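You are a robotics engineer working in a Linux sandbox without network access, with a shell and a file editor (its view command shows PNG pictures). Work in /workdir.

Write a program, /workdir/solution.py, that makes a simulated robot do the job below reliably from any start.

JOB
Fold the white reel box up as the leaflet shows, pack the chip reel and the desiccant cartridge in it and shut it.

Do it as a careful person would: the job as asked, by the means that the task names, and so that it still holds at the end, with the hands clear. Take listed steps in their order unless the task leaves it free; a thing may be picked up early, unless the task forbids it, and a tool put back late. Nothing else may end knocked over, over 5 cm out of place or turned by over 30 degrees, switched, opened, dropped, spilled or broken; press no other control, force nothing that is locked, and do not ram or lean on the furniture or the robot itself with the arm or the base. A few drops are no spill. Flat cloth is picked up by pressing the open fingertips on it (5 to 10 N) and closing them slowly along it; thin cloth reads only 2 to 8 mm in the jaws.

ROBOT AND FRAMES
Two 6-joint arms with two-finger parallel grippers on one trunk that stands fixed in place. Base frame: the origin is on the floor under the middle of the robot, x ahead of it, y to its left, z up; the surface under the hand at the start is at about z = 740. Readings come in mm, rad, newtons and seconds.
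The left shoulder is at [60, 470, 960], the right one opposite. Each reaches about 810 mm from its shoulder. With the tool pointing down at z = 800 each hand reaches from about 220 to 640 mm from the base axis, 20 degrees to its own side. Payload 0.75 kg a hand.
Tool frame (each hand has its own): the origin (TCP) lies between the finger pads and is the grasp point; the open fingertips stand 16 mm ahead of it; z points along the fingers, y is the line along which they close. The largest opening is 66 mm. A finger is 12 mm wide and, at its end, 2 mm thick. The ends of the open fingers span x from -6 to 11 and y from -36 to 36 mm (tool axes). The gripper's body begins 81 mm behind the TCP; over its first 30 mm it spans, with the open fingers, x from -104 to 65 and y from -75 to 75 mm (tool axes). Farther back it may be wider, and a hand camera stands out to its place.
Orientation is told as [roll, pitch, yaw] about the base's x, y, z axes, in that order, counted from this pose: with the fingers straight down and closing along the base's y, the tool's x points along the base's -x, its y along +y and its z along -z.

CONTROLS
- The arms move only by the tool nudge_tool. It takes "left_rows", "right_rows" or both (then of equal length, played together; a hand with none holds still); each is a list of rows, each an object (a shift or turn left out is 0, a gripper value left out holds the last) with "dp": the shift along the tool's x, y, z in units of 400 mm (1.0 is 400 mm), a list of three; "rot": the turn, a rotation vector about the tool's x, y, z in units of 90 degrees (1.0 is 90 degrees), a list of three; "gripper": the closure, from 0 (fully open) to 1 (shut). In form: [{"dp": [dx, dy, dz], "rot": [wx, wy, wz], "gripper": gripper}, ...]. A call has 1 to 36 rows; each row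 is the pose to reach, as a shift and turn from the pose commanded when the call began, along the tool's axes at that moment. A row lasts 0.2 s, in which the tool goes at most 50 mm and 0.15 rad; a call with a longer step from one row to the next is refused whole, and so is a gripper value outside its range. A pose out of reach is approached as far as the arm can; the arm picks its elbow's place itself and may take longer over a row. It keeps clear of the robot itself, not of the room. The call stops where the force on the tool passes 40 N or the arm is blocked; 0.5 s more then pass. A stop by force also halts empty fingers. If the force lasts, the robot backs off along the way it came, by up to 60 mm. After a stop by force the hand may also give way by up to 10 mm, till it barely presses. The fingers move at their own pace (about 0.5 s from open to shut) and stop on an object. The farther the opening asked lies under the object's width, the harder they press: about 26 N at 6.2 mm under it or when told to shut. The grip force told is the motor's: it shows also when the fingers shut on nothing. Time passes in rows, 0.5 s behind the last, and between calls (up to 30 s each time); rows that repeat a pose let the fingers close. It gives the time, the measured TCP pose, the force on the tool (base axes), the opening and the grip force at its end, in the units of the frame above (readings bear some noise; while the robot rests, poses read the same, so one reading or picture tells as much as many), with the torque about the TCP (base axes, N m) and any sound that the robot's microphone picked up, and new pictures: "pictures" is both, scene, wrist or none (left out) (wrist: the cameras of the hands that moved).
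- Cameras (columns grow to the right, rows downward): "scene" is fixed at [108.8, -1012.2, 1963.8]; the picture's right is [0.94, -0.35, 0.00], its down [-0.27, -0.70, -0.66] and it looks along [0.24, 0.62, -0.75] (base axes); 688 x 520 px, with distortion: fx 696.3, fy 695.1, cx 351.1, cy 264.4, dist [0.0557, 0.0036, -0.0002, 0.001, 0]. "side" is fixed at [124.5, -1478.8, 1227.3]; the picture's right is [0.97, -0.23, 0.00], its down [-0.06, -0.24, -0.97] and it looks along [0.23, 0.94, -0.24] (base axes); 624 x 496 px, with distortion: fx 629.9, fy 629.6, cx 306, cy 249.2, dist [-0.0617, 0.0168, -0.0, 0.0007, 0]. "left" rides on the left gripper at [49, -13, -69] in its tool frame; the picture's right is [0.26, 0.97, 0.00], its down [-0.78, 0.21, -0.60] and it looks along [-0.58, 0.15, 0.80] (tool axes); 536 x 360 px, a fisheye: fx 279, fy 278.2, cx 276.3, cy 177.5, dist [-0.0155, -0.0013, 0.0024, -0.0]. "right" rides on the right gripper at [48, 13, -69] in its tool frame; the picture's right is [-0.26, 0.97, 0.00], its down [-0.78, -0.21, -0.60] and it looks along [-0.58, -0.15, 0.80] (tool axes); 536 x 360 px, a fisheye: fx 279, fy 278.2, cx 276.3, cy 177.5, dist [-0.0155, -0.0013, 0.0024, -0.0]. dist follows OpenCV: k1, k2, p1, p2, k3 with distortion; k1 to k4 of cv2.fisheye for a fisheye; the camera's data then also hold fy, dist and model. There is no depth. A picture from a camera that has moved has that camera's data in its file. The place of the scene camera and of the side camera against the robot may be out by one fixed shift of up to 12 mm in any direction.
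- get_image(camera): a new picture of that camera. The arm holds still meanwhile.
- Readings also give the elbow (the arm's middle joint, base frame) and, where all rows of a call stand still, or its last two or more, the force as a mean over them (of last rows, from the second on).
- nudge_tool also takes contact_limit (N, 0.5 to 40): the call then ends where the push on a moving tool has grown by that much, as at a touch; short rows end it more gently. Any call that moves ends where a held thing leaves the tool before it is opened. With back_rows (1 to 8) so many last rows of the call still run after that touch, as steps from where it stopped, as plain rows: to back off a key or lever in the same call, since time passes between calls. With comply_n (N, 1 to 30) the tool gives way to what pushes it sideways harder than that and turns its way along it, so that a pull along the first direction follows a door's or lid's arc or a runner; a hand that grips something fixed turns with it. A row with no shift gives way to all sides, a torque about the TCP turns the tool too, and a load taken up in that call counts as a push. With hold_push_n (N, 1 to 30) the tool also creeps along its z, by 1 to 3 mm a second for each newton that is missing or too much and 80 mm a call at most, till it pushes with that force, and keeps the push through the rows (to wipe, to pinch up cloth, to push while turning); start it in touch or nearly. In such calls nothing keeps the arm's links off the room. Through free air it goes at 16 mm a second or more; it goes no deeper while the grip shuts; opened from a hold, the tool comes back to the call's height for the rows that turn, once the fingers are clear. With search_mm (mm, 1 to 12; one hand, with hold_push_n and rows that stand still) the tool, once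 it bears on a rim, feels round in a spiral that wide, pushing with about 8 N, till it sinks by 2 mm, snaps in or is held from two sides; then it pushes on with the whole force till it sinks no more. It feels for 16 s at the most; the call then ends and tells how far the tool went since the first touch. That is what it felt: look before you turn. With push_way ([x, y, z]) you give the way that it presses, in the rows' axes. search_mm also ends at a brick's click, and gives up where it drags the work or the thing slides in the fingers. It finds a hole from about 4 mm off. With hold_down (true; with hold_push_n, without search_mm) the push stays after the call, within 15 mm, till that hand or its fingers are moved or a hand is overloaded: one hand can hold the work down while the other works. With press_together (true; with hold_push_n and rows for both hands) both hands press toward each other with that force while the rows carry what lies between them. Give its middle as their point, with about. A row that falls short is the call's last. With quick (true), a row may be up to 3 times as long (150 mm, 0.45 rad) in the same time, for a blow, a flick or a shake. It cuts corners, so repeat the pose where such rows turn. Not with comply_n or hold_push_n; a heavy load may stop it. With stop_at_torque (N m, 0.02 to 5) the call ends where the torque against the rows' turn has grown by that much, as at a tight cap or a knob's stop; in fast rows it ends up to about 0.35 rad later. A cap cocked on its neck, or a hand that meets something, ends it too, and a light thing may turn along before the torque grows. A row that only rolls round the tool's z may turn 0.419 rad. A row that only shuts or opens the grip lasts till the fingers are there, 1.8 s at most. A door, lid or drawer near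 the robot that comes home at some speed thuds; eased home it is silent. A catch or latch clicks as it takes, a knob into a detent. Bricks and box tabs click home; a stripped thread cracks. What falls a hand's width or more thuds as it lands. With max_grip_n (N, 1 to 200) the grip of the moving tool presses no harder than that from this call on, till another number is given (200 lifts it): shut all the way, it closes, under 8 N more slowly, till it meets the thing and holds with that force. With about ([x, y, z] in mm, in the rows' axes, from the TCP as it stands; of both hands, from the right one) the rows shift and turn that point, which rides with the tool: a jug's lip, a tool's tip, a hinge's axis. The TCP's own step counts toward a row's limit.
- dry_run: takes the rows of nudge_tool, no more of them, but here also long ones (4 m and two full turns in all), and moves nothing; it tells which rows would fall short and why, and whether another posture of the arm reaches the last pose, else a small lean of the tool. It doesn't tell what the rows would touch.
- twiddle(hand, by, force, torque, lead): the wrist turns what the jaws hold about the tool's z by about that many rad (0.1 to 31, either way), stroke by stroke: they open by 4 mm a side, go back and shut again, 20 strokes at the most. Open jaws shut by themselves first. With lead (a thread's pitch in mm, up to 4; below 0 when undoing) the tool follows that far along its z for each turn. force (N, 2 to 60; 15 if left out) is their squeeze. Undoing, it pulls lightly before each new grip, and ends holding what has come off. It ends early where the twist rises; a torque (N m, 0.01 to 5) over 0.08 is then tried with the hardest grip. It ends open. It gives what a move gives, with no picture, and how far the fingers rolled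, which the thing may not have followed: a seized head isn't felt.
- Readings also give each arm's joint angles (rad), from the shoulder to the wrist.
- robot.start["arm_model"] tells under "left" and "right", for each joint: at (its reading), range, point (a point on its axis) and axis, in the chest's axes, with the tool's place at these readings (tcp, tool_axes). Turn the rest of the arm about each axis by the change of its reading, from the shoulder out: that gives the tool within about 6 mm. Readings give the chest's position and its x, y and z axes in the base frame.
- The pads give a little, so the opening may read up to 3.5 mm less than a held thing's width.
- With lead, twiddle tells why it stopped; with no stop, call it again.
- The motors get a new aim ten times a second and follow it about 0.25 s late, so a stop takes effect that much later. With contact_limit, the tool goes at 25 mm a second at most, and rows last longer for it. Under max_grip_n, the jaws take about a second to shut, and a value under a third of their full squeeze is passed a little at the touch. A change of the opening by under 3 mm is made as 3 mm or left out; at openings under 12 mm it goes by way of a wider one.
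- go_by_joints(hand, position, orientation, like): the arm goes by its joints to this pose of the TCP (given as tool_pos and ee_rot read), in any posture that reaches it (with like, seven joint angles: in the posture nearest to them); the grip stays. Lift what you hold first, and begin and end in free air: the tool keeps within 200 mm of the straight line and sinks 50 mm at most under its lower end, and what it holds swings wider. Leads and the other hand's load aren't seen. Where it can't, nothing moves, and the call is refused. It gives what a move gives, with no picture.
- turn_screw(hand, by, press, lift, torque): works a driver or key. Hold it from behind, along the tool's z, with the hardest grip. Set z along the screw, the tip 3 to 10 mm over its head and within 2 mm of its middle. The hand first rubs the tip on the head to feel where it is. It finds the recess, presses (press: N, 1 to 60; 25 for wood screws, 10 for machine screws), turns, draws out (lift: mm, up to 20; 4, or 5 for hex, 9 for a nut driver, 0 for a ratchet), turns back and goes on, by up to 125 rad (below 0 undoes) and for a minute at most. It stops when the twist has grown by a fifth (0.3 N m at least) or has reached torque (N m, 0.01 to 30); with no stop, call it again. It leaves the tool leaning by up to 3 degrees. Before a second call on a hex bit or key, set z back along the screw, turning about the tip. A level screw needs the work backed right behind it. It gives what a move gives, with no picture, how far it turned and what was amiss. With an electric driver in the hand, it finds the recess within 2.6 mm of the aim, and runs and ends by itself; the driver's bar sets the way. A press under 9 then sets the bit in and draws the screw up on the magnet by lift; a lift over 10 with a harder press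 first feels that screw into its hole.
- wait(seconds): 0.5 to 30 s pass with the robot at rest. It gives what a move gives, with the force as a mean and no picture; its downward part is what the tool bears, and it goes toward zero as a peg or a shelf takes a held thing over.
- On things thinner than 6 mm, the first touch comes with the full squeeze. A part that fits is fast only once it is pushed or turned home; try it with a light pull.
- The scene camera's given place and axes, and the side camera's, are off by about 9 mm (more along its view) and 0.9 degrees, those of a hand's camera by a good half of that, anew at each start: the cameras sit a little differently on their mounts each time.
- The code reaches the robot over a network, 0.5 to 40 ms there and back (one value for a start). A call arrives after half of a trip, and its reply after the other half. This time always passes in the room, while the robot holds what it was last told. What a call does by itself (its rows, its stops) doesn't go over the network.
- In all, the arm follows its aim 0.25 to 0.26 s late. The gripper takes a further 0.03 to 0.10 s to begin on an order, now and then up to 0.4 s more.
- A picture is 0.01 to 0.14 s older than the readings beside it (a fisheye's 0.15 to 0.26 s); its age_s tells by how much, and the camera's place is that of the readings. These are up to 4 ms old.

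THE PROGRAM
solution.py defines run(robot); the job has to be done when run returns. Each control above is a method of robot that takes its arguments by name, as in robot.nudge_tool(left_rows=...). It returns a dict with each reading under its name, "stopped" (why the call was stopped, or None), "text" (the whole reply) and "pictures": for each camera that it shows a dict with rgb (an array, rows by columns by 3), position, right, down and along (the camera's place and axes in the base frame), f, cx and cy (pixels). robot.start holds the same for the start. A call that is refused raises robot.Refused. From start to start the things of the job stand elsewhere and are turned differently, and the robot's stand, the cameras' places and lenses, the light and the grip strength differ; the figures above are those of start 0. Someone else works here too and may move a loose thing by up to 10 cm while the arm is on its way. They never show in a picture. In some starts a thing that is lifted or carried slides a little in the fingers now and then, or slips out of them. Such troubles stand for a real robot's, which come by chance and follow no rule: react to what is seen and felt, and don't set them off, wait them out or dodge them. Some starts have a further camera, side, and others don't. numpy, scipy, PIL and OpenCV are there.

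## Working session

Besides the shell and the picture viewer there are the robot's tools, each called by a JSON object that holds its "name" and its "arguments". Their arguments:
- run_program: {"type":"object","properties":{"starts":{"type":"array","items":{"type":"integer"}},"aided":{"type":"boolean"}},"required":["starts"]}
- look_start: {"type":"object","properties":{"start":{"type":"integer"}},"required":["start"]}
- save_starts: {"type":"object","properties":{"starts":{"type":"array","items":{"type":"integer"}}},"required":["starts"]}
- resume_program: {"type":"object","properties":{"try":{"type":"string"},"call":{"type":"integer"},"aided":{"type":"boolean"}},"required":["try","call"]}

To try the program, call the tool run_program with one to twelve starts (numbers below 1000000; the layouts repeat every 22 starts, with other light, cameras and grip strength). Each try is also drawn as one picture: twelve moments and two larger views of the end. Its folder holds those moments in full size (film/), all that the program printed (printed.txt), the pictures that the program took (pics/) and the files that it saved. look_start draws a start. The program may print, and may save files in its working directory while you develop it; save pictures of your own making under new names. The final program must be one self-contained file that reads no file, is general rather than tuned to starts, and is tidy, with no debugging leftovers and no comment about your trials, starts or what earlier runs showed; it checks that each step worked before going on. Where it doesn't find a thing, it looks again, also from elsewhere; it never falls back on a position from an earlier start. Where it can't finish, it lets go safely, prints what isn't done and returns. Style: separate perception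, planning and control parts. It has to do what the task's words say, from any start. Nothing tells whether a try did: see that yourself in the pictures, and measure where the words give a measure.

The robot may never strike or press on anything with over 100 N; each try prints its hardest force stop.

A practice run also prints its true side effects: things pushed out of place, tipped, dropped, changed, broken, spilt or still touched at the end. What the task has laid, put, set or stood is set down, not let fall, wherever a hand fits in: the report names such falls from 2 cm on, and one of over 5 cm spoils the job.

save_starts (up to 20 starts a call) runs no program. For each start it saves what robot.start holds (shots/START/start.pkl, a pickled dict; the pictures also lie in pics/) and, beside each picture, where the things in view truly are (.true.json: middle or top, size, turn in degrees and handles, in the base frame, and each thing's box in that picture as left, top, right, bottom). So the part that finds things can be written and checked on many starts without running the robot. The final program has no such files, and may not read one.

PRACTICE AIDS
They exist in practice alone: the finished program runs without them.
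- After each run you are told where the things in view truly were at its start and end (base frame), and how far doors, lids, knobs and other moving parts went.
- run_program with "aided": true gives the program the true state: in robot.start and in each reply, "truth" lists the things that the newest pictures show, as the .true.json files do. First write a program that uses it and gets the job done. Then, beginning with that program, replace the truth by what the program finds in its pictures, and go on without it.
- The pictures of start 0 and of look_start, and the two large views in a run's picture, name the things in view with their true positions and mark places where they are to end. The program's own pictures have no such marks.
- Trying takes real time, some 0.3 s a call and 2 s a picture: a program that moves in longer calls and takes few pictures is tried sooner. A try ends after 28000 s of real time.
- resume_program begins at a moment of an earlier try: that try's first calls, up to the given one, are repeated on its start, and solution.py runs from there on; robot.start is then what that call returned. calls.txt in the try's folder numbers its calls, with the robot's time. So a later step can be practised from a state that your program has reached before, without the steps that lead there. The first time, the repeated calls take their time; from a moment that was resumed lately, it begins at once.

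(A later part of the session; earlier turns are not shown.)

```bash
cd /workdir && cat src/e_plan2.py
```

```text
# ======================================================================================================
# Planning: the paths of the folds. A path is a list of stages, each a list of aims; it starts in free air.
# ======================================================================================================

NO_FORCE = np.zeros(3)


@dataclass
class Crease:
    """A place on the crease of a panel whose parent lies on the table."""
    hinge: np.ndarray
    out: np.ndarray
    length: float

    @classmethod
    def of(cls, box, name, along):
        _, point, out, outline = PANELS[name]
        point = vec(*point) + along * vec(*out)[::-1] ** 2
        return cls(box.at(*point, CARD / 2), box.way(*out), ((outline - point) @ out).max())

    def at(self, radius, degrees, behind=0.):
        """A point in the plane of the panel when it is folded so far, or some way behind that plane."""
        return self.hinge + self.radial(degrees) * radius - self.normal(degrees) * behind

    def radial(self, degrees):
        c, s = polar(1, degrees)
        return self.out * c + EZ * s

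    def normal(self, degrees):
        return self.radial(degrees + 90)

    def angle(self, point, behind=0.):
        """How far the panel is folded when a point lies some way behind it."""
        x, z = (point - self.hinge) @ self.out, (point - self.hinge)[2]
        return np.degrees(np.arctan2(z, x) % (2 * np.pi) + np.arcsin(min(behind / np.hypot(x, z), 1)))

    def hand(self, finger, lean, swing):
        """A pad facing the panel's edge, leaning under it and swung along it; also the finger's lower corner."""
        R = turn(np.cross(EZ, self.out), lean) @ turn(self.out, swing) @ hand_axes(-EZ, finger * self.out)
        corner = -1 if R[2, 0] > 0 else 1
        toe = np.degrees(np.arcsin(corner * R[:, 0] @ self.out)) + 5
        return turn(EZ, toe * np.sign(np.cross(self.out, corner * R[:, 0])[2])) @ R, fingertip(finger, corner=corner)


def crease_moment(degrees, rest=0.):
    """About what it takes to hold a long crease at an angle, in N mm."""
    return np.interp(degrees, (18, 60, 125, 165), (140, 200, 310, 520)) * np.clip((degrees - rest) / (18 + rest / 2), 0, 1)


def roll_path(box, name, along, finger, swing, top=34., push=6.5, lean=12.):
    """Catch the edge of a side with a pad and lift it, so that the blank bends at the crease of the other side."""
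    crease, span = Crease.of(box, name, along), 2 * SIDE_U + WALL
    axis = Crease(crease.at(crease.length - span, 0), crease.out, span)
    edge = Aim(crease.at(crease.length, 0) - CARD / 2 * EZ, *crease.hand(finger, lean, swing), force=-push * crease.out, pace=4)
    beside = edge.shifted(5 * crease.out, force=NO_FORCE)

    def lifted(degrees, pace):
        force = axis.normal(degrees) * min(1, .4 + degrees / 30) * (.3 + 185 / span) - axis.radial(degrees) * (push + min(degrees / 10, 2))
        return edge.but(point=axis.at(axis.length - degrees / 14, degrees, CARD / 2), force=force, pace=pace)

    hover = beside.shifted(30 * EZ, pace=30)
    return [[hover], [beside.shifted(6 * EZ, pace=30), beside.but(force=-3 * EZ)], [edge],
            [lifted(1, 1.5), lifted(3, 3), *(lifted(a, 8) for a in np.linspace(8, top, 5))],
            [*(lifted(a, 14).but(force=-3 * crease.out) for a in np.linspace(top, 2, 5)[1:]), beside.shifted(8 * (crease.out + EZ), pace=8), hover]]


def wall_grip(box, name, along, finger, swing):
    crease = Crease.of(box, name, along)
    R = turn(crease.out, swing) @ hand_axes(-EZ, finger * crease.out)
    return Aim(crease.at(crease.length - 15, 90) - 3.2 * crease.out * (name == 'front'), R, vec(TIP_X, 0, 2), 40, pace=20)


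def tilt_path(box, name, along, finger, swing, pinned, top, share):
    """Take an upright wall and tip the box about the crease of a pinned panel; the hand turns by a share of that.
    The rest goes into the back crease if the flap is pinned, and otherwise into the grip."""
    axis, centre = box.hinges[pinned]
    grip = wall_grip(box, name, along, finger, swing)
    knee = box.at(0, (WALL_V + LID_V) / 2, CARD / 2) if pinned == 'flap' else grip.point

    def tipped(degrees):
        held = turn(axis, -degrees * share)
        return grip.but(point=centre + turn(axis, -degrees) @ (knee - centre) + held @ (grip.point - knee),
                        R=held @ grip.R, gap=0, pace=16)

    up = [tipped(a) for a in np.linspace(0, top, 5)]
    return [[grip.shifted(50 * EZ, gap=OPEN)], [grip, up[0].but(hold=3)], up[1:],
            [*up[-2::-1], grip.but(hold=2), grip.shifted(50 * EZ, gap=OPEN)]]


def fold_path(box, name, along, finger, swing, final, lean=12.):
    """Put a pad under the raised edge of a panel, and push the panel up and over."""
    crease, rest = Crease.of(box, name, along), max(box.angles[name], 7.)
    (R, tip), slope, radius = crease.hand(finger, lean, swing), 85.5 - lean, crease.length - 11

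    def pushed(degrees):
        moment = crease_moment(degrees, rest) * (1 if 'side' in name else .7)
        if degrees >= slope:
            return Aim(crease.at(radius, degrees, 2), R, tip, force=crease.normal(degrees) * moment / radius, pace=7)
        edge, down = crease.at(crease.length, degrees, CARD / 2), -crease.radial(slope)
        point = edge + down * min(np.interp(degrees, (10, 45), (9, 12)), (edge[2] - TABLE - 1) / -down[2])
        preload = 4 * np.cos(np.radians(degrees)) * crease.radial(degrees)
        return Aim(point, R, tip, force=crease.normal(degrees) * moment / crease.length - preload, pace=6)

    first = pushed(rest).but(pace=4)
    beside = first.shifted(10 * crease.out, force=NO_FORCE)
    hover = beside.shifted(EZ * (crease.at(crease.length, rest)[2] + 25 - beside.point[2]), pace=30)
    marks = [rest, *(a for a in (95, 120, 137) if rest + 10 < a < final - 6), final]
    strokes = [[pushed(a) for a in np.linspace(low, high, 2 + int((high - low) / 14))[1:]] for low, high in zip(marks, marks[1:])]
    back = [pushed(a).but(force=NO_FORCE, pace=14) for a in np.linspace(final, np.clip(final - 80, 65, 75), 5)[1:]]
    return [[hover], [beside.shifted(6 * EZ, pace=30), beside, first], *strokes, [*back, back[-1].shifted(50 * EZ, pace=25)]]


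def ear_path(box, name, heading, lean, finger, final):
    """Take an ear loosely between the fingers and twist it in. Twisting ahead of it, and sliding toward its crease,
    holds the side out, so that the ear's lower edge stays off the card."""
    side, (_, v), (_, out), outline = PANELS[name]
    along, u = box.R @ attitude(heading, lean)[:, 2], np.sign(outline[0][0]) * (SIDE_U + 46)

    def forked(degrees, lead, wall=86., gap=5 + lean / 4.5, pace=9):
        radius = np.interp(degrees, (45, 100, 135), (38, 29, 36))
        normal = box.folded({side: wall, name: degrees + lead}).frames[name][0][:, 2]
        point = box.folded({side: wall, name: degrees}).at(u, v + out * radius, CARD / 2, name)
        return Aim(point, hand_axes(along, finger * normal), vec(TIP_X, 0, 2), gap, pace=pace)

    rest = min(box.angles[name], 80)
    astride = forked(rest, 0, box.angles[side], 30, 20)
    arc = [forked(a, np.interp(a, (35, 80), (22, 6))) for a in np.linspace(rest + 3, final, 10)]
    back = [forked(a, 0, 89, pace=14) for a in np.linspace(final, 80, 4)[1:]]
    return [[astride.shifted(40 * EZ)], [astride, forked(rest, 0).but(hold=2), *arc[:6]], arc[6:],
            [*back, back[-1].but(gap=30, hold=1), back[-1].shifted(40 * EZ, gap=30, pace=20)]]


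def front_shape(box, wall, bend):
    """The front with its wall at an angle and its two upper creases bent by so much on average."""
    inner = np.interp(bend, (0, 15, 55, 90), (0, 12, 42, 88))
    return box.folded({'front': wall, 'top': 2 * bend - inner, 'inner': inner})


def curl_path(box, finger, swing, lean=12.):
    """Put a pad under the raised edge of the front, and raise it till the wall stands and its top bends."""
    out, edge = box.way(0, -1), box.at(0, -FRONT_EDGE, 0, 'inner')
    R, tip = Crease.of(box, 'front', 0).hand(finger, lean, swing)
    first = Aim(edge - min(edge[2] - TABLE - 3, 10) * EZ, R, tip, pace=5)
    beside = first.shifted(10 * out)

    def raised(wall, bend, under, force):
        return Aim(front_shape(box, wall, bend).at(0, -FRONT_EDGE, 1, 'inner') - under * EZ, R, tip, force=-force * out, pace=6)

    def curled(wall, bend, force):
        shape = front_shape(box, wall, bend)
        return Aim(shape.at(0, -207, 0, 'inner'), R, tip, force=force * shape.frames['inner'][0][:, 2], pace=7)

    curl = [first.but(force=-3 * out), raised(20, 4, 10, 3), raised(33, 7, 11, 3), raised(46, 8, 12, 2.5),
            curled(66, 9, 2), curled(88, 10, 2.4), curled(91, 25, 4), curled(91, 38, 5)]
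    back = [aim.but(force=NO_FORCE, pace=15) for aim in curl[-2:2:-1]]
    return [[beside.shifted(35 * EZ, pace=30)], [beside.but(pace=15), *curl], [*back, back[-1].shifted(60 * EZ, pace=25)]]


def tuck_path(box, finger, swing, again):
    """Bring the inner wall over the ears: by pushing on it, or, if it has been bent over before, by standing the front wall up.
    Pinch the double wall low down, so that the tabs scrape over the floor, and bear down, which draws them into their slots."""
    inward, crease = box.way(0, 1), Crease.of(box, 'front', 0)

    def hand(lean):
        return turn(box.way(1, 0), lean) @ turn(inward, swing) @ hand_axes(-EZ, finger * inward)

    def pushed(wall, top, inner, radius, force, pace=6, lean=25, pinch=True):
        shape = box.folded({'front': wall, 'top': top, 'inner': inner})
        point, normal = shape.at(0, -169.2 - radius, -1, 'inner'), shape.frames['inner'][0][:, 2]
        gap = (box.local(point)[1] + WALL_V + 4) / np.cos(np.radians(lean)) - force * (normal @ -inward) / 4 if pinch else 40
        return Aim(point, hand(lean), fingertip(finger, gap), gap, force * (normal[2] * EZ if pinch else normal), pace)

    def propped(wall, force):
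        return Aim(crease.at(43, wall, CARD / 2), hand(42), fingertip(-finger, 46), 46, force * crease.normal(wall), 6)

    def astride(gap, height, press=0, hold=0):
        return Aim(box.at(0, -WALL_V - CARD / 2 + max(gap, 9.5) / 2, height), hand(0), fingertip(), gap, -press * EZ, 6, hold)

    over = [propped(40, 0), propped(55, 1), propped(72, 3), propped(88, 5)] if again else \
        [pushed(*shape, pinch=False) for shape in ((50, 28, 12, 24, 1), (72, 34, 12, 20, 2.5), (88, 45, 16, 14, 8, 4),
                                                   (89, 68, 20, 12, 11, 1.2), (89, 92, 22, 13, 12, 1.2))] + [pushed(88, 92, 30, 20, 10, 3)]
    regrip = [astride(22, 7, hold=2), astride(22, 14, hold=1), astride(0, 14, hold=4)]
    down = [pushed(88, 90, 42, 27, 9), pushed(88, 90, 54, 30, 9, lean=20), pushed(88, 90, 62, 32, 9, lean=14)]
    down += [astride(18, 19, press=8, hold=1), astride(0, 16, press=8, hold=3)] if again else \
        [astride(36, 22, press=5), astride(36, 7, press=6, hold=2), astride(22, 7, press=4, hold=2), *regrip]
    beside = over[0].shifted(-35 * inward, force=NO_FORCE, pace=20)
    return [[beside.shifted(40 * EZ, pace=30)], [beside, *over], down, [astride(0, 7, press=15, hold=22)], regrip,
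            [astride(30, 9, hold=3), astride(30, 90).but(pace=20)]]


def seat_path(box, finger, lean):
    """Press on the top of the double wall with both fingertips, to drive its tabs home."""
    R = turn(box.way(1, 0), lean) @ hand_axes(-EZ, finger * box.way(1, 0))
    top = Aim(box.at(0, -INNER_FACE - 3, WALL + CARD), R, fingertip(), pace=4)
    return [[top.shifted(40 * EZ, pace=30)], [top.shifted(6 * EZ, pace=15), top.but(force=-14 * EZ, hold=3)], [top, top.shifted(40 * EZ, pace=20)]]


def raise_path(box, along, finger, swing, flat):
    """Lift a flat lid by its flap, which leaves a gap under it; from there push it up with shut jaws till the back wall stands."""
    def hand(lean):
        closing = box.way(0, *polar(1, -lean))
        return turn(closing, swing) @ hand_axes(np.cross(closing, box.way(1, 0)), finger * closing)

    def held(back, gap=0, pull=2, hold=0):
        flap = box.angles['flap'] - back / 3
        shape = box.folded({'back': back, 'lid': back / 12, 'flap': flap})
        return Aim(shape.at(along, FLAP_V + 30, CARD / 2, 'flap'), hand(90 - flap - back), vec(TIP_X, 0, 2), gap,
                   pull * shape.frames['back'][0][:, 1], 20, hold)

    def lifted(back, lid, force=1., pace=14):
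        shape, lean = box.folded({'back': back, 'lid': lid}), np.interp(back + lid, (5, 20, 124), (48, 60, 62))
        point = shape.at(along, FLAP_V, 0, 'lid') - box.way(0, *polar(28, max(back + lid, 111 - lean)))
        point[2] = max(point[2], TABLE + 3)
        return Aim(point, hand(lean), gap=0, force=force * shape.frames['lid'][0][:, 2], pace=pace)

    astride, let_go, under = held(0, 30, 0), held(8, 34, 0, 2), lifted(4, 0, 0, 8)
    arc = [lifted(*step) for step in ((8, 1), (16, 3), (30, 6), (48, 9), (68, 11), (88, 13), (90, 24))]
    down = [lifted(*step, 0, 20) for step in ((80, 16), (55, 10), (28, 6))]
    by_flap = [[astride.shifted(-45 * astride.R[:, 2])], [astride, held(0, 0, 0, 3), held(8), held(22), held(35), held(48, hold=10)],
               [held(35), held(22), held(8, 0, 0), let_go, let_go.shifted(-45 * let_go.R[:, 2])]]
    from_below = [[under.shifted(box.way(0, 60, 50), pace=20)], [under.shifted(box.way(0, 35, 3), pace=20), under, *arc],
                  [*down, down[-1].shifted(box.way(0, 70, 45), pace=25)]]
    return by_flap + from_below if flat else from_below


def shut_path(box, finger, swing):
    """Push the lid over close to its hinge, till it is ajar and the other finger stands behind the back wall; then bear down on it.
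    A lid that has been over before gives way too easily for that, so the other finger first stands the back wall up."""
    def hand(degrees):
        closing = box.way(0, *polar(1, np.interp(degrees, (50, 110, 120, 164), (105, 116, 124, 156))))
        return turn(closing, swing) @ hand_axes(np.cross(box.way(1, 0), closing), finger * closing)

    def pushed(back, lid, radius, force):
        shape = box.folded({'back': back, 'lid': lid})
        return Aim(shape.at(0, LID_V + radius, -1, 'lid'), hand(back + lid), fingertip(finger), force=force * shape.frames['lid'][0][:, 2], pace=9)

    def propped(back, force):
        return Aim(crease.at(41, back, 2), hand(back + lid - 15), fingertip(-finger), force=force * crease.normal(back), pace=6)

    back, lid, crease = box.angles['back'], box.angles['lid'], Crease.of(box, 'back', 0)
    up = [propped(back, 0), propped((back + 90) / 2, 2), propped(90, 4)] if lid > 35 else \
        [pushed(*step) for step in ((back, lid, 165, 0), (65, lid + 2, 130, 1), (88, lid + 6, 80, 2), (90, 34, 56, 2.5), (90, 48, 56, 2.5))]
    ajar = pushed(90, 74, 61, 2)
    down = [ajar.shifted(box.way(0, -2, -13), force=box.way(0, -1, -force), pace=2) for force in (3, 6, 9, 9)]
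    return [[up[0].shifted(box.way(0, 70, 20), pace=25)], [*up, pushed(90, max(lid, 60), 57, 2.5)], [ajar], down,
            [ajar.free().shifted(box.way(0, 15, 50))]]


def flap_path(box, lean):
    """Keep the box from sliding while the lid comes over. Sweep the flap's edge in over the front wall with the sides of the fingers,
    and rub along it, which lets it slip down behind that wall. Press the lid home."""
    def at(v, z, lean=lean, push=0, pace=20, hold=0):
        return Aim(box.at(0, v, z), box.R @ attitude(90, lean), fingertip(corner=-1), 50, box.way(0, push), pace, hold)

    sweep = [at(v, WALL + 10, push=push, pace=5) for v, push in ((-130, 0), (-118, 3), (-108, 4.5), (-98, 5))]
    home = at(-75, WALL + 2).but(tip=fingertip(corner=1), force=-6 * EZ, pace=5, hold=2)
    return [[at(-140, 60, 42)], [at(-123, 36, 42), at(-WALL_V - 3, 36, 42, pace=4, hold=1)], [at(-155, 38, 42), at(-165, 95).but(gap=OPEN, hold=2)],
            [at(-150, WALL + 10, pace=15), *sweep],
            [sweep[-1].shifted(box.way(u, 0, 2), pace=5) for u in (-18, 18, -12, 0)],
            [at(-106, WALL + 10, push=2, pace=2), at(-125, 66, pace=8), at(-165, 95).but(gap=OPEN, hold=2)],
            [at(-150, 125), home.free().shifted(65 * EZ), home.shifted(35 * EZ, force=-2 * EZ, pace=15), home], [home.free().shifted(50 * EZ, pace=10)]]


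def carry_path(box, name, along, finger, swing, site):
    """Take an upright wall and slide the box to another site."""
    grips = [wall_grip(box.placed(*between), name, along, finger, swing) for between in np.linspace(box.site, site, 7)]
    return [[grips[0].shifted(50 * EZ, gap=OPEN)], [grips[0], grips[0].but(gap=0, hold=3)],
            [*(grip.shifted(2 * EZ, gap=0, pace=16) for grip in grips), grips[-1].but(gap=0, hold=1)],
            [grips[-1].but(hold=2), grips[-1].shifted(50 * EZ, gap=OPEN)]]


def pressing_tip(R, gap):
    """The point of the hand that presses on the table, and the opening: both fingertips if they are level, else the lower one."""
    level = abs(R[..., 2, 1]) < .05
    tip = fingertip() + np.where(level[..., None], -np.sign(R[..., 2, :1]) * TIP_HALF_WIDTH * EX, -np.sign(R[..., 2, 1:2]) * (OPEN + 3) / 2 * EY)
    return tip, np.where(level, gap, OPEN)


def press_aim(point, R, force, gap):
    """A single fingertip presses more lightly."""
    tip, gap = pressing_tip(R, gap)
    return Aim(point, R, tip, float(gap), force * (min(1, 7 / -force[2]) if tip[1] else 1), 4)


def pin_path(box, spot, R, force, gap):
    press = press_aim(box.at(*spot, CARD), R, box.way(*force), gap)
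    return [[press.free().shifted(35 * EZ)], [press.free().shifted(6 * EZ), press.but(force=-5 * EZ, hold=1)], [press]]


class Shove:
    """A fingertip's push against an edge of the lying blank, which moves its middle by some length toward a heading, and turns it.
    Its track and the sites that the box passes are told in the box's frame at the start."""
    MIDDLE, GYRATION = vec(0, 92, 0), 190.

    def __init__(self, panel, u, v, heading, length):
        place, way, gone = vec(u, v, 0), vec(*polar(1, heading), 0), np.linspace(0, length, 4)
        yaws = gone * np.cross(place - self.MIDDLE, way)[2] / self.GYRATION ** 2
        self.sites = self.MIDDLE + gone[:, None] * (about_z(yaws / 2) @ way) - about_z(yaws) @ self.MIDDLE + np.outer(yaws, EZ)
        self.track = np.vstack([place - 16 * way, placed((place - 3 * way)[None], self.sites[1:])[:, 0]]) + TABLE * EZ
        self.place = (*place, panel)

    def path(self, box, R):
        track = placed(self.track, box.site)
        aims = [press_aim(point, R, 3 * way - 4 * EZ, 0).but(pace=6) for point, way in zip(track, unit(np.gradient(track, axis=0)))]
        return [[aims[0].free().shifted(35 * EZ)], [aims[0].free().shifted(6 * EZ), aims[0].but(force=-4 * EZ, pace=4, hold=1)], aims[1:]]


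def take_reel_path(site, slant, finger):
    """Grip the standing reel by its rim, some degrees from the top, and lift it out of its holder."""
    normal = about_z(site[2]) @ EY
    outward = turn(normal, slant) @ EZ
    grip = Aim(vec(*site[:2], REEL_HEIGHT) + (REEL_RADIUS - BITE) * outward, hand_axes(-outward, finger * normal), pace=15)
    return [[grip.shifted(75 * outward, pace=30)], [grip, grip.but(gap=0, hold=4)],
            [grip.shifted(12 * EZ, gap=0, pace=6), grip.shifted(75 * EZ, gap=0)]]


def lay_reel_path(box, heading, finger):
    """From over a corner, stand the reel's far edge on the floor, and let its near edge down on the lower finger."""
    ahead = box.way(*polar(1, heading))

    def hand(lean):
        along = np.sin(np.radians(lean)) * ahead - np.cos(np.radians(lean)) * EZ
        return hand_axes(along, -finger * (EZ + ahead))

    def lowered(foot, slope, lean, gap, depth=BITE, pace=10):
        run, rise = polar(2 * REEL_RADIUS, slope)
        return Aim(box.at(0, 2, CARD + rise) + (foot - run) * ahead, hand(lean), fingertip(finger, gap) - depth * EZ, gap, pace=pace)

    standing = lowered(76, 40, 50, REEL_WIDTH).but(gap=0)
    arc = [lowered(*step) for step in ((77, 37, 50, 26), (79, 33, 48, 34), (81, 29, 45, 44), (83, 25, 41, 55), (86, 21, 36, OPEN), (89, 14, 30, OPEN))]
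    last = lowered(89, 6, 24, OPEN, 0, 3).shifted(-5 * ahead, hold=1)
    return [[standing.shifted(95 * EZ - 12 * ahead, pace=30)], [standing.shifted(25 * EZ - 4 * ahead, pace=15), standing.but(pace=5, hold=1)],
            arc, [last], [last.shifted(30 * EZ, pace=10), last.shifted(90 * EZ, pace=30)]]


def nudge_reel_path(box, heading, finger, off, goal):
    """From a corner of the box, push the lying reel from so far off the middle (toward that corner) to a goal."""
    out = box.way(*polar(1, heading))
    R = hand_axes(.25 * out - EZ, finger * np.cross(EZ, out))
    start, end = (Aim(box.at(0, 0, CARD + 9) + (REEL_RADIUS + 10 + extra) * out, R, gap=0, pace=4) for extra in (min(off + 5, 16), goal))
    return [[start.shifted(70 * EZ, pace=30)], [start.but(pace=12), end.but(force=-1.5 * out, hold=2)],
            [end.shifted(4 * out), end.shifted(70 * EZ, pace=20)]]


def cartridge_grip(centre, R, finger, lean):
    """The jaws across the width of the desiccant cartridge."""
    return Aim(centre - 2 * EZ, turn(R[:, 1], lean) @ hand_axes(-EZ, finger * R[:, 1]), fingertip() - 2 * EZ, pace=15)


def take_cartridge_path(site, finger, lean):
    grip = cartridge_grip(vec(*site[:2], TABLE + CARTRIDGE[2]), about_z(site[2]), finger, lean)
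    return [[grip.shifted(70 * EZ, pace=30)], [grip, grip.but(gap=0, hold=4)], [grip.shifted(10 * EZ, gap=0, pace=6), grip.shifted(70 * EZ, gap=0)]]


def put_cartridge_path(place, R, finger, lean):
    grip = cartridge_grip(place + CARTRIDGE[2] * EZ, R, finger, lean).but(gap=0)
    return [[grip.shifted(90 * EZ, pace=30)], [grip.shifted(12 * EZ), grip.but(force=-2 * EZ, pace=4, hold=1)],
            [grip.but(gap=OPEN, hold=3), grip.shifted(90 * EZ, gap=OPEN, pace=20, hold=1)]]


def lay_cartridge_path(box, heading, finger, lean):
    return put_cartridge_path(box.at(0, 0, CARD + REEL_WIDTH), box.R @ turn(EZ, heading), finger, lean)
```

```bash
cd /workdir && cat src/e_plan3.py && dev/mk "free whole"
```

```text
# ======================================================================================================
# Planning: the steps, and the ways to do each
# ======================================================================================================

FINGER_CHOICES, SWINGS = (1, -1), (0, -12, 12, -24, 24)
WALLS, EARS = ('side+', 'side-', 'front'), ('back ear+', 'back ear-', 'front ear+', 'front ear-')
EYE, GAZE = vec(49, 0, -69), unit(vec(-.35, 0, .94))

# Pushes on the blank's right half, square to an edge or into a notch, so that the fingertip cannot slide off: panel, u, v, heading.
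PUSHES = [('inner', 60, -224, 90), ('front ear+', 118, -169.5, 90), ('front ear+', 112, -171, 112), ('front ear+', 108, -173, 135),
          ('front ear+', 105, -177, 158), ('inner', 104, -184, 180), ('front ear+', 156, -122, 180), ('side+', 158, -50, 180),
          ('side+', 158, 40, 180), ('back ear+', 156, 122, 180), ('wing+', 145.5, 240, 180), ('wing+', 145.5, 325, 180),
          ('wing+', 115, 364, 249), ('wing+', 103, 375, 223), ('flap', 96, 387, 197), ('flap', 55, 418.5, 270)]
PUSHES += [(panel.replace('+', '-'), -u, v, 180 - heading) for panel, u, v, heading in PUSHES]
SHOVES = [Shove(*push, length) for push, length in product(PUSHES, (6, 12, 20, 30, 45, 65, 90, 120))]

# Sites (x, y, degrees) around which both arms reach the tray, the lid, or a box that is nearly shut
TRAY_HOME, LID_HOME, SHUT_HOME = (410, -10, -12), (405, -130, -4), (400, -10, 0)


@dataclass
class Way:
    """One way to do a step: its path for a box, how much it is liked, where (u, v) the other hand may pin the box,
    and where the hand needs the table under it."""
    path: partial
    liking: float = 0.
    pins: list = ()
    feet: list = ()

    def outline(self, box):
        """A few poses that stand for the whole path."""
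        return stacked([aim for stage in self.path(box) for aim in stage[::-3][::-1]])

    def __getitem__(self, key):
        return self.path.keywords[key]


@dataclass
class Step:
    """The ways to do a step and the panels that they touch. The other hand either takes one of the helpers' ways,
    or pins the box with some force (u, v, z) and opening. Sweep gives the blocks that the card moves through."""
    ways: list
    touches: tuple
    home: tuple = TRAY_HOME
    pin_force: tuple = (0, 0, -15)
    pin_gap: float = OPEN
    helpers: list = ()
    sweep: partial = None
    hands: tuple = HANDS


def sign_of(name):
    return -1 if name.endswith('-') else 1


def roll_step(name):
    """Give a side a first bend, by lifting the flat blank at the opposite edge."""
    s = sign_of(name)
    ways = [Way(partial(roll_path, name=sided('side', -s), along=along, finger=finger, swing=swing), -abs(swing) / 100,
                [(s * 137, np.clip(along + shift, -70, 70)) for shift in (0, -40, 40)], [(-s * 166, along)])
            for along, finger, swing in product((-85, -40, 0, 40, 85), FINGER_CHOICES, SWINGS)]
    return Step(ways, (sided('side', -s),), pin_force=(-3.5 * s, 0, -15), sweep=partial(tipped_blocks, pinned=name, degrees=36))


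def tilt_step(name):
    """Give a panel a first bend, by tipping the box about its crease."""
    s, kind = sign_of(name), name.rstrip('+-')
    walls, alongs, pins, top, shares, gap, home = {
        'side': ([sided('side', -s)], (-70, 0, 70), [(s * 137, v) for v in (0, -60, 60)], 45, [1], OPEN, TRAY_HOME),
        'front': (['side+', 'side-'], (20, 60), [(u, -142) for u in (0, -50, 50)], 42, [1, 0], 20, TRAY_HOME),
        'wing': ([sided('side', -s)], (-20, 60), [(s * 128, v) for v in (270, 240, 310)], 45, [1], 30, LID_HOME),
        'flap': (['front'], (-50, 0, 50), [(u, 402) for u in (0, -50, 50)], 45, [.5], 30, LID_HOME)}[kind]
    ways = [Way(partial(tilt_path, name=wall, along=along, finger=finger, swing=swing, pinned=name, top=top, share=share),
                (share - 1) / 2 - abs(swing) / 200, pins)
            for wall, along, finger, swing, share in product(walls, alongs, FINGER_CHOICES, (0, -15, 15, -30, 30), shares)]
    return Step(ways, tuple(walls), home, (0, 0, -8), gap, sweep=partial(tipped_blocks, pinned=name, degrees=top))


def fold_step(name, final):
    s, kind = sign_of(name), name.rstrip('+-')
    places = {'side': [(v, [(-s * u, np.clip(v, -65, 65)) for u in (20, 60)]) for v in (-85, -40, 0, 40, 85)],
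              'wing': [(v, [(-s * u, max(v - back, 200)) for back in (0, 50) for u in (0, 50)]) for v in (230, 280, 330)],
              'flap': [(u, [(u, v) for v in (280, 250, 225)]) for u in (-55, 0, 55)]}[kind]
    ways = [Way(partial(fold_path, name=name, along=along, finger=finger, swing=swing, final=final, lean=lean),
                -abs(swing) / 100 + (lean - 14) / 40, pins)
            for (along, pins), finger, swing, lean in product(places, FINGER_CHOICES, SWINGS, (8, 14))]
    return Step(ways, (name,), TRAY_HOME if kind == 'side' else LID_HOME, (*3 * vec(*PANELS[name][2]), -14),
                sweep=partial(swung_blocks, hinges=(name,), shapes=np.linspace([45], [final], 6)))


def ear_step(name, final):
    ways = [Way(partial(ear_path, name=name, heading=heading, lean=lean, finger=finger, final=final), -lean / 50,
                [(0, -PANELS[name][2][1] * v) for v in (20, 55)])
            for (heading, lean), finger in product([(0, 0), *product(range(0, 360, 45), (10, 20))], FINGER_CHOICES)]
    return Step(ways, (PANELS[name][0],), pin_force=(0, 0, -10))


def front_step(path, brace):
    ways = [Way(partial(path, finger=finger, swing=swing), -abs(swing) / 100, [(u, v) for v in (40, 10) for u in (0, -40, 40)])
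            for finger, swing in product(FINGER_CHOICES, SWINGS)]
    return Step(ways, ('front', 'front ear+', 'front ear-'), pin_force=(0, brace, -15))


def seat_step():
    return Step([Way(partial(seat_path, finger=finger, lean=lean), -abs(lean) / 30) for finger, lean in product(FINGER_CHOICES, (0, -6, 6))], WALLS)


def lid_sweep(*shapes):
    return partial(swung_blocks, hinges=('back', 'lid'), shapes=shapes)


def raise_step(flat):
    ways = [Way(partial(raise_path, along=along, finger=finger, swing=swing, flat=flat), -abs(swing) / 150, [(along, v) for v in (-40, -65)])
            for along, finger, swing in product((-40, 0, 40), FINGER_CHOICES, SWINGS)]
    return Step(ways, ('back',), LID_HOME, (0, 0, -9), sweep=lid_sweep((25, 5), (55, 10), (90, 0), (90, 26)))


def lay_step(name, hand):
    if name == 'reel':
        ways = [Way(partial(lay_reel_path, heading=heading, finger=finger)) for heading, finger in product((45, 135), FINGER_CHOICES)]
    else:
        ways = [Way(partial(lay_cartridge_path, heading=heading, finger=finger, lean=lean), -abs(lean) / 100)
                for heading, finger, lean in product(range(0, 180, 30), FINGER_CHOICES, (0, -15, 15))]
    return Step(ways, WALLS, SHUT_HOME, hands=(hand,))


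def nudge_step(heading, off, goal):
    return Step([Way(partial(nudge_reel_path, heading=heading, finger=finger, off=off, goal=goal)) for finger in FINGER_CHOICES], WALLS, SHUT_HOME)


def shut_step():
    return Step([Way(partial(flap_path, lean=lean), -abs(lean - 21) / 40) for lean in (15, 21, 28)], tuple(HINGES), SHUT_HOME,
                helpers=[Way(partial(shut_path, finger=finger, swing=swing), -abs(swing) / 100) for finger, swing in product(FINGER_CHOICES, SWINGS)],
                sweep=lid_sweep((60, 10), (90, 20), (90, 50)))


def carry_step(walls, site):
    return Step([Way(partial(carry_path, name=wall, along=along, finger=finger, swing=swing, site=site), -abs(swing) / 200 - abs(along) / 400)
                 for wall, along, finger, swing in product(walls, (-60, 0, 60), FINGER_CHOICES, (0, -20, 20, -40, 40))], walls)


# ======================================================================================================
# Planning: which hand does a step and how, what the other hand does, and where the box has to stand
# ======================================================================================================

@dataclass
class Plan:
    """The helper gives the other hand's path for a box."""
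    ease: float = -np.inf
    hand: str = None
    way: Way = None
    helper: partial = None


PARTS = {'reel': ('reel', 'holder'), 'cartridge': ('cartridge',), 'leaflet': ('leaflet',)}


def thing_blocks(name, site):
    """The room that a thing takes up."""
    R = about_z(site[2])
    holder = [((0, 0, TABLE), R, (62, 35, 42))]
    parts = {'reel': [((0, 0, REEL_HEIGHT + 20), R, (90, 10, 70)), *holder], 'holder': holder,
             'cartridge': [((0, 0, TABLE), R, CARTRIDGE * vec(1, 1, 2))],
             'leaflet': [((0, 0, 872), R @ turn(EY, -54), (166, 212, 5)), ((60, 0, TABLE), R, (140, 225, 20))]}
    return [Block(placed(vec(*centre)[None], site)[0], axes, vec(*half)) for centre, axes, half in parts[name]]


def home_site(box, home):
    """A home, mirrored for a box that has its lid to the right."""
    x, y, yaw = home[0], home[1] * np.sign(np.cos(box.yaw)), np.radians(home[2] if np.cos(box.yaw) > 0 else 180 - home[2])
    return vec(x, y, box.yaw + wrap(yaw - box.yaw))


def moved(sites, moves):
    """Where each of some moves, told in the box's frame, takes it from each of some sites."""
    return placed(moves, sites) + sites[..., None, :] * EZ


def apart(sites, site):
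    return np.linalg.norm((sites - site) * vec(1.6, 1, 250), axis=-1)


def edge_points(box):
    table = EDGE_TABLE[::4]
    return box.place(np.c_[table[:, :2], np.zeros(len(table))], table[:, 4].astype(int))


def rest_aim(hand):
    side = np.sign(SHOULDER[hand][1])
    return Aim(vec(390, side * 370, 1060), attitude(-side * 75, 24))


def survey_aims(hand):
    side = np.sign(SHOULDER[hand][1])
    return [Aim(vec(x, side * y, 1075), attitude(side * heading, 0)) for x, y, heading in ((410, 340, 60), (340, 190, -15), (390, 170, -95))]


class Attitudes:
    """Attitudes of a hand, by heading (away from its shoulder), lean and roll, and how much each is liked."""

    def __init__(self, headings, leans):
        angles = grid(headings, leans, (0, 270, 90))
        self.R = np.array([attitude(*row) for row in angles])
        self.liking = -abs(angles[:, 0]) / 500 - abs(angles[:, 1] - 15) / 200 - angles[:, 2] % 180 / 250


REACHING, SLIDING = Attitudes((-75, 75, 25), (6, 46, 10)), Attitudes((-180, 150, 30), (6, 16, 10))


class Stances:
    """Attitudes for one hand at some points of the table; those at the first points are liked more."""

    def __init__(self, hand, points, attitudes=REACHING):
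        outward = np.arctan2(*(points - SHOULDER[hand]).T[1::-1])
        self.R = (about_z(outward)[:, None] @ attitudes.R).reshape(-1, 3, 3)
        self.index = np.repeat(np.arange(len(points)), len(attitudes.R))
        self.points, self.liking = points[self.index], np.tile(attitudes.liking, len(points)) - .07 * self.index

    def presses(self, gap, shifts):
        """For each attitude, the poses that press at some shifts from its point."""
        tips, gaps = pressing_tip(self.R, gap)
        p = (self.points - np.einsum('nij,nj->ni', self.R, tips))[:, None] + shifts
        return p, np.broadcast_to(self.R[:, None], (*p.shape, 3)), np.broadcast_to(gaps[:, None], p.shape[:2])


class Pins:
    """The ways in which a hand can press on one of some spots (u, v) of the box, and their ease."""

    def __init__(self, room, step, spots, stances, supported):
        self.room, self.step, self.spots, self.stances = room, step, spots, stances
        self.poses = stances.presses(step.pin_gap, np.outer((35, 0), EZ))
        self.eases = np.where(supported, 1.5 * room.ease_of(*self.poses), -np.inf)

    def beside(self, arm):
        """The ease and the path of the best of them beside the other arm."""
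        chosen = np.argsort(-self.eases / 1.5 - self.stances.liking)[:60]
        eases = np.minimum(self.eases[chosen], 1.5 * self.room.beside(arm).ease_of(*(part[chosen, 1:] for part in self.poses)))
        best = np.argmax(eases / 1.5 + self.stances.liking[chosen])
        return eases[best], partial(pin_path, spot=self.spots[self.stances.index[chosen[best]]], R=self.stances.R[chosen[best]],
                                    force=self.step.pin_force, gap=self.step.pin_gap)


class Planner:
    """Knows the things on the table (name: site) and its near edge, and chooses among the ways to do a step."""
    LEAST, FAIR, GOOD = -.15, .2, .5

    def __init__(self, estimate):
        self.estimate, self.things, self.edge, self.setbacks = estimate, {}, vec(300, 0), 0

    def whims(self, count):
        """Changes to some likings, so that a skill that was broken off is tried in another way."""
        return np.random.default_rng(self.setbacks).uniform(-1, 1, count) * min(.1 * self.setbacks, .3)

    def blocks(self, but=()):
        return [block for name, site in self.things.items() if name not in but for block in thing_blocks(name, site)]

    def room(self, hand, box, touches=(), but=()):
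        return Room(self.estimate.kinematics(hand), self.blocks(but), sum((raised_blocks(shape, touches) for shape in self.estimate.shapes(box)), []))

    def support(self, points):
        """How far points lie within the table's edge."""
        return points[..., 0] - self.edge[0] - self.edge[1] * points[..., 1]

    def space(self, points):
        """How far sets of points keep from the robot's platform and the things."""
        return np.min([block.distance(points).min(-1) for block in (PLATFORM, *self.blocks())], 0)

    def plan(self, box, step):
        return self._plan(box, step, self._outlines(box, step.ways))

    @staticmethod
    def _outlines(box, ways):
        p, R, gap = map(np.array, zip(*(way.outline(box) for way in ways)))
        return box.local(p), box.R.T @ R, gap

    def _plan(self, box, step, outlines, least=-.3):
        swept = step.sweep(box) if step.sweep else []
        limit = min((self.space(np.vstack([block.points() for block in swept])) - 3) / 15, 1) if swept else 1
        if limit < least:
            return Plan()
        p, R, gap = outlines[0] @ box.R.T + box.origin, box.R @ outlines[1], outlines[2]
        rooms = {hand: self.room(hand, box, step.touches) for hand in step.hands}
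        rated = [(ease, hand, i) for hand in step.hands for i, ease in enumerate(np.minimum(rooms[hand].ease_of(p, R, gap), limit))
                 if ease > least and all(self.support(box.at(*foot)) > 0 for foot in step.ways[i].feet)]
        pins = cache(partial(self._pins, box, step, swept))
        best, merit, tried, likings = Plan(), -np.inf, 0, [way.liking for way in step.ways] + self.whims(len(step.ways))
        for ease, hand, i in sorted(rated, key=lambda r: -r[0] - likings[r[2]]):
            way, helper = step.ways[i], None
            if ease + likings[i] <= merit or tried == 25:
                break
            if way.pins and pins(other(hand), *way.pins).eases.max() < least:
                continue
            if way.pins or step.helpers:
                arm, tried = rooms[hand].swept(p[i], R[i], gap[i]), tried + 1
                helper_ease, helper = pins(other(hand), *way.pins).beside(arm) if way.pins else self._helper(other(hand), box, step, arm)
                ease = min(ease, helper_ease)
            if ease + likings[i] > merit and ease > least:
                best, merit = Plan(ease, hand, way, helper), ease + likings[i]
        return best

    def _helper(self, hand, box, step, arm):
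        room = self.room(hand, box, step.touches).beside(arm)
        eases = room.ease_of(*map(np.array, zip(*(way.outline(box) for way in step.helpers))))
        best = np.argmax(eases + [way.liking for way in step.helpers])
        return eases[best], step.helpers[best].path

    def _pins(self, box, step, swept, hand, *spots):
        room, stances = self.room(hand, box), Stances(hand, np.array([box.at(*spot, CARD) for spot in spots]))
        room.blocks += swept
        stances.liking += self.whims(len(stances.R))
        return Pins(room, step, spots, stances, self.support(stances.points) > 0)

    def free_sites(self, box, home):
        """Sites to which the box can slide straight from here, the nearest to a home first."""
        home = home_site(box, home)
        sites = home + grid((-72, 108, 18), (-225, 225, 25), (-.5, .875, .125)) * vec(1, 1, np.sign(np.cos(box.yaw)))
        sites, rim = sites[np.argsort(apart(sites, home) + .4 * apart(sites, box.site))], edge_points(box.placed(0, 0, 0))
        least = min(self.space(edge_points(box)) - 1, 12)
        for site in sites[(self.support(sites) > 75) & (apart(sites, box.site) > 12)]:
            if self.space(placed(rim, site)) > 18 and self.space(placed(rim, np.linspace(box.site, site, 8))).min() > least:
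                yield site

    def site_for(self, box, step):
        """A site where the step is easier than here, if there is one."""
        outlines = self._outlines(box, step.ways)
        best, ease = None, max(self._plan(box, step, outlines).ease + .1, -.1)
        for tried, site in enumerate(islice(self.free_sites(box, step.home), 500)):
            if ease > self.GOOD - tried / 1000:
                break
            plan = self._plan(box.placed(*site), step, outlines, ease)
            if plan.way:
                best, ease = site, plan.ease
        return best

    def _sliding(self, box, shove):
        """The most comfortable way to slide a fingertip along the track of a shove without digging in."""
        track, plans = placed(shove.track, box.site), []
        for hand in HANDS:
            room, stances = self.room(hand, box), Stances(hand, track[1:2], SLIDING)
            p, R, gap = stances.presses(0, track - track[1])
            digging = Posture(hand, room.kinematics.joints(p, R)[0]).digging(track, unit(np.gradient(track, axis=0))).max(1)
            eases = np.minimum(room.ease_of(p, R, gap), (.62 - digging) * 2) + SLIDING.liking / 4 + self.whims(len(p))
            plans.append(Plan(eases.max(), hand, Way(partial(shove.path, R=stances.R[eases.argmax()]))))
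        return max(plans, key=lambda plan: plan.ease)

    def _within_reach(self, tracks, reach):
        """A quick guess whether a fingertip can slide along each of some tracks."""
        far = np.min([np.linalg.norm((tracks - SHOULDER[hand])[..., :2], axis=-1).max(-1) for hand in HANDS], 0)
        return (far < reach) & (self.support(tracks).min(-1) > 7) & (self.space(tracks) > 55)

    def shove(self, box, site):
        """Search for the fewest shoves that bring the blank to a site. Gives the plan of the first one and where it ends,
        or nothing if the blank is as near as it can get."""
        shoves = [shove for shove in SHOVES if box.at(*shove.place)[2] < TABLE + 2.5]
        moves, ends = np.array([shove.sites[-1] for shove in shoves]), np.vstack([shove.track[::3] for shove in shoves])
        rim, least = edge_points(box.placed(0, 0, 0))[::3], min(self.space(edge_points(box)) - 1, 15)
        plan = cache(lambda i: self._sliding(box, shoves[i]))
        sites, firsts, best, lowest = box.site[None], None, None, apart(box.site, site)
        for count in range(1, 9):
            reached = moved(sites, moves)
            before, made = np.nonzero(self._within_reach(placed(ends, sites).reshape(len(sites), -1, 2, 3), 720 if count == 1 else 640))
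            costs = apart(reached[before, made], site) + 8 * count
            order = np.argsort(costs)
            kept = order[np.sort(np.unique((reached[before, made][order] / vec(8, 12, .03)).round(), axis=0, return_index=True)[1])][:400]
            kept = kept[self.space(placed(rim, np.linspace(sites[before[kept]], reached[before[kept], made[kept]], 3)[1:])).min(0) > least]
            if count == 1:
                kept = kept[[plan(i).ease > -.1 for i in made[kept]]]
            if not len(kept) or lowest < 8 * count:
                break
            sites, firsts = reached[before[kept], made[kept]], made[kept] if count == 1 else firsts[before[kept]]
            if costs[kept[0]] < lowest:
                best, lowest = (plan(firsts[0]), moved(box.site, moves)[firsts[0]]), costs[kept[0]]
        return best

    def take(self, box, name):
        """The best way to take a thing; its path is made from the thing's site."""
        ways = [Way(partial(take_reel_path, slant=slant, finger=finger), -abs(slant) / 100)
                for slant, finger in product((0, -15, 15, -30, 30), FINGER_CHOICES)] if name == 'reel' else \
            [Way(partial(take_cartridge_path, finger=finger, lean=lean), -abs(lean) / 100) for finger, lean in product(FINGER_CHOICES, (0, -15, 15))]
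        outlines = [np.array(part) for part in zip(*(way.outline(self.things[name]) for way in ways))]
        plans = [Plan(ease, hand, way) for hand in HANDS for way, ease in zip(ways, self.room(hand, box, but=PARTS[name]).ease_of(*outlines))]
        return max(plans, key=lambda plan: plan.ease + plan.way.liking)

    def parking(self, box, is_bare):
        """A site for the cartridge out of the blank's way, unless it is there already."""
        needed = np.vstack([edge_points(box.placed(*between)) for turned in (-.15, .25)
                            for between in np.linspace(box.site, home_site(box, TRAY_HOME) + turned * EZ, 4)])
        now = self.things['cartridge']
        sites = np.vstack([now, grid((300, 620, 20), (-660, 660, 20), (0, 0, 1))])
        room = np.linalg.norm(sites[:, None, :2] - needed[:, :2], axis=2).min(1)
        around = placed(np.array([(x, y, TABLE) for x, y in ring(55) + ring(20, count=4)]), sites)
        clear = np.min([block.distance(around).min(1) for block in self.blocks(PARTS['cartridge'])], 0) > 70
        near = np.linalg.norm((sites - SHOULDER[self.take(box, 'cartridge').hand])[:, :2], axis=1) < 540
        merit = np.where(is_bare(around).all(1) & clear & near, np.minimum(room, 150) - np.linalg.norm((sites - now)[:, :2], axis=1) / 20, 0)
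        return sites[np.argmax(merit)] if room[0] < 60 and merit.max() > room[0] + 15 else None

    def set_down(self, box, site, hand):
        paths = [put_cartridge_path(vec(*site[:2], TABLE), about_z(site[2]), finger, 0) for finger in FINGER_CHOICES]
        return max(paths, key=lambda path: self.room(hand, box).ease(sum(path, [])))

    def order_of_sides(self, box):
        """The far side first, unless the near one is much easier to begin with."""
        far, near = WALLS[:2] if np.cos(box.yaw) > 0 else WALLS[1::-1]

        def best_ease(step):
            site = None if self.plan(box, step).ease > self.FAIR else self.site_for(box, step)
            return self.plan(box if site is None else box.placed(*site), step).ease

        ease = best_ease(roll_step(far))
        return (far, near) if ease > .1 or ease > best_ease(roll_step(near)) - .1 else (near, far)

    def _gazes(self, box, hand, point, distance):
        """Aims at which a hand's camera sees a point clear of the fingers, their lines of sight, and their ease."""
        tip, R = EYE + distance * GAZE, Stances(hand, point[None]).R
        return [Aim(point, axes, tip) for axes in R], R @ GAZE, self.room(hand, box).ease_of((point - R @ tip)[:, None], R[:, None], OPEN)

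    def viewpoints(self, box, name):
        """For each hand, the better one first, the aim from which it sees best how far a panel is folded."""
        point, motion = box.at(*np.mean(PANELS[name][3], 0), 0, name), box.frames[name][0][:, 2] * (name != 'base')
        options = []
        for hand in HANDS:
            aims, sight, ease = self._gazes(box, hand, point, 250)
            merit = 2 * np.minimum(ease, .5) + np.minimum(np.linalg.norm(np.cross(sight, motion), axis=1), .8) - .3 * sight[:, 2] + REACHING.liking / 10
            options.append((merit.max(), hand, aims[merit.argmax()]))
        return [(hand, aim) for merit, hand, aim in sorted(options, key=lambda option: -option[0]) if merit > .8]

    def close_looks(self, box, hand):
        """Aims from which a hand sees the blank in postures that differ much."""
        options = []
        for u, v in product((-90, 90), (-110, 110, 260)):
            aims, _, ease = self._gazes(box, hand, box.at(u, v), 200)
            options += [aim for aim, easy in zip(aims, ease > .6) if easy]
        joints = self.estimate.kinematics(hand).joints(*stacked(options)[:2])[0] * vec(2, 2, 2, 1, 2, .5)
        chosen = [np.argmin(np.linalg.norm(joints - joints.mean(0), axis=1))]
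        for _ in range(3):
            chosen.append(np.argmax(np.linalg.norm(joints[:, None] - joints[chosen], axis=2).min(1)))
        return [options[i] for i in sorted(chosen, key=lambda i: joints[i, 5])]
```

{"name": "run_program", "arguments": {"starts": [48], "aided": true}}

```text
start 48: the program ran to its end; ended at 1872 s after 780 calls; force stops 0; side effects: none; picture: runs/127_start48/film.png
truly, at the start (base frame, mm): white reel box middle [366.0, -94.0, 741.0], turned -5.0 degrees; chip reel middle [580.0, -347.0, 835.0], turned 1.0 degrees; white reel box inside top [367.0, -92.0, 743.0], turned -5.0 degrees; desiccant cartridge middle [557.0, 426.0, 748.0], turned -124.0 degrees; white reel box back wall middle [378.0, 43.0, 741.0], turned to -0.0 degrees (shut 90.0, open 0.0); white reel box lid middle [390.0, 174.0, 741.0], turned to 0.0 degrees (shut 90.0, open 0.0); white reel box left back ear middle [247.0, 54.0, 741.0], turned to 0.0 degrees (shut 90.0, open 0.0); white reel box left lid wing middle [268.0, 188.0, 741.0], turned to 0.0 degrees (shut 90.0, open 0.0); white reel box right back ear middle [510.0, 31.0, 741.0], turned to 0.0 degrees (shut 90.0, open 0.0); white reel box right lid wing middle [512.0, 167.0, 741.0], turned to 0.0 degrees (shut 90.0, open 0.0); white reel box left side middle [235.0, -83.0, 741.0], turned to 0.0 degrees (shut 90.0, open 0.0); white reel box lid flap middle [401.0, 301.0, 741.0], turned to 0.0 degrees (shut 90.0, open 0.0); white reel box right side middle [498.0, -105.0, 741.0], turned to 0.0 degrees (shut 90.0, open 0.0); box leaflet middle [707.0, 17.0, 873.0], turned -90.0 degrees; white reel box front wall middle [355.0, -231.0, 741.0], turned to -0.0 degrees (shut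 90.0, open 0.0); white reel box left front ear middle [223.0, -220.0, 741.0], turned to -0.0 degrees (shut 90.0, open 0.0)
truly, at the end (base frame, mm): white reel box middle [412.0, -32.0, 741.0], turned 3.0 degrees; chip reel middle [413.0, -30.0, 752.0], turned -41.0 degrees; white reel box inside top [412.0, -30.0, 743.0], turned 3.0 degrees; desiccant cartridge middle [409.0, -32.0, 770.0], turned 122.0 degrees; white reel box wall top middle [417.0, -140.0, 793.0], turned to 86.0 degrees (shut 90.0, open 0.0); reel holder middle [579.0, -347.0, 761.0], turned -89.0 degrees; white reel box front wall middle [417.0, -144.0, 767.0], turned to 89.5 degrees (shut 90.0, open 0.0); white reel box left front ear middle [340.0, -144.0, 767.0], turned to 89.6 degrees (shut 90.0, open 0.0); white reel box inner wall middle [417.0, -136.0, 768.0], turned to 93.1 degrees (shut 90.0, open 0.0); white reel box lid flap middle [417.0, -132.0, 765.0], turned to 85.7 degrees (shut 90.0, open 0.0); white reel box right front ear middle [494.0, -136.0, 767.0], turned to 89.6 degrees (shut 90.0, open 0.0); white reel box back wall middle [407.0, 81.0, 767.0], turned to 87.7 degrees (shut 90.0, open 0.0); white reel box left back ear middle [329.0, 73.0, 767.0], turned to 89.5 degrees (shut 90.0, open 0.0); white reel box right back ear middle [484.0, 80.0, 767.0], turned to 89.5 degrees (shut 90.0, open 0.0)
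truly, parts that move: white reel box back wall turns from 90 (shut) to 0 (open) degrees: -0 at the start, -3.5 to 90.5 on the way, 87.7 at the end; white reel box lid turns from 90 (shut) to 0 (open) degrees: 0 at the start, -5.5 to 94.1 on the way, 94.1 at the end; white reel box left back ear turns from 90 (shut) to 0 (open) degrees: 0 at the start, -53.1 to 146.9 on the way, 89.5 at the end; white reel box left lid wing turns from 90 (shut) to 0 (open) degrees: 0 at the start, 0 to 160.1 on the way, 95.5 at the end; white reel box right back ear turns from 90 (shut) to 0 (open) degrees: 0 at the start, -65.5 to 147 on the way, 89.5 at the end; white reel box right lid wing turns from 90 (shut) to 0 (open) degrees: 0 at the start, -0.3 to 159.4 on the way, 94.9 at the end; white reel box left side turns from 90 (shut) to 0 (open) degrees: 0 at the start, 0 to 153 on the way, 90.7 at the end; white reel box lid flap turns from 90 (shut) to 0 (open) degrees: 0 at the start, 0 to 125 on the way, 85.7 at the end
folding side-: the fingertip went over the edge
folding side-: the fingertip went over the edge
folding side-: the fingertip went over the edge
folding side-: the fingertip went over the edge
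folding side-: the fingertip went over the edge
step 8
```

```bash
cd /workdir && python3 dev/lg.py '127*' 0 260 | cut -c1-220; python3 dev/dragan.py '127_*'
```

```text
===== 127_start48
#56 transfer cartridge fit(0,-1,-0 q0.75) => 
#87 shove to 385 -54 -5 => 
#103 shove to 393 -58 -4 => 
#119 shove to 414 -58 -5
#87 roll side- {0.46 r a-85f-1s24} !!the fingertip went over the edge => 0/-0?
#156 roll side- {0.69 r a-85f-1s24} !!the fingertip went over the edge => 0/-0?
#177 roll side- {0.64 r a-40f1s24} !!the fingertip went over the edge => 0/-0?
#198 roll side- {0.70 r a-40f1s24} !!the fingertip went over the edge => -0/-0?
#220 roll side- {0.26 r a-85f1s0} !!the fingertip went over the edge => -0/0?
#242 roll side- {0.59 r a40f-1s24} => 8/9?
END #780 cpu69 si
48 87 to 385 -54 -5 [366 -94 -5] [383 -56 -6]
 r [-118 -188] two ax [-25 -12] slip [10 17] lag [-4 -6] z [1 0.9 0.7 0.5 0.7] F [21 6 11 6 2]
48 103 to 393 -58 -4 [383 -56 -6] [396 -56 -4]
 r [-121 -185] two ax [-23 15] slip [13 -1] lag [-8 2] z [1 0.9 3.4 2.8 2.8] F [19 18 3 -2 -6]
48 119 to 414 -58 -5 [396 -56 -4] [415 -57 -5]
 l [-173 122] two ax [-24 14] slip [13 -2] lag [8 7] z [0.6 0.7 0.6 0.7 0.5] F [16 5 10 6 10]
```

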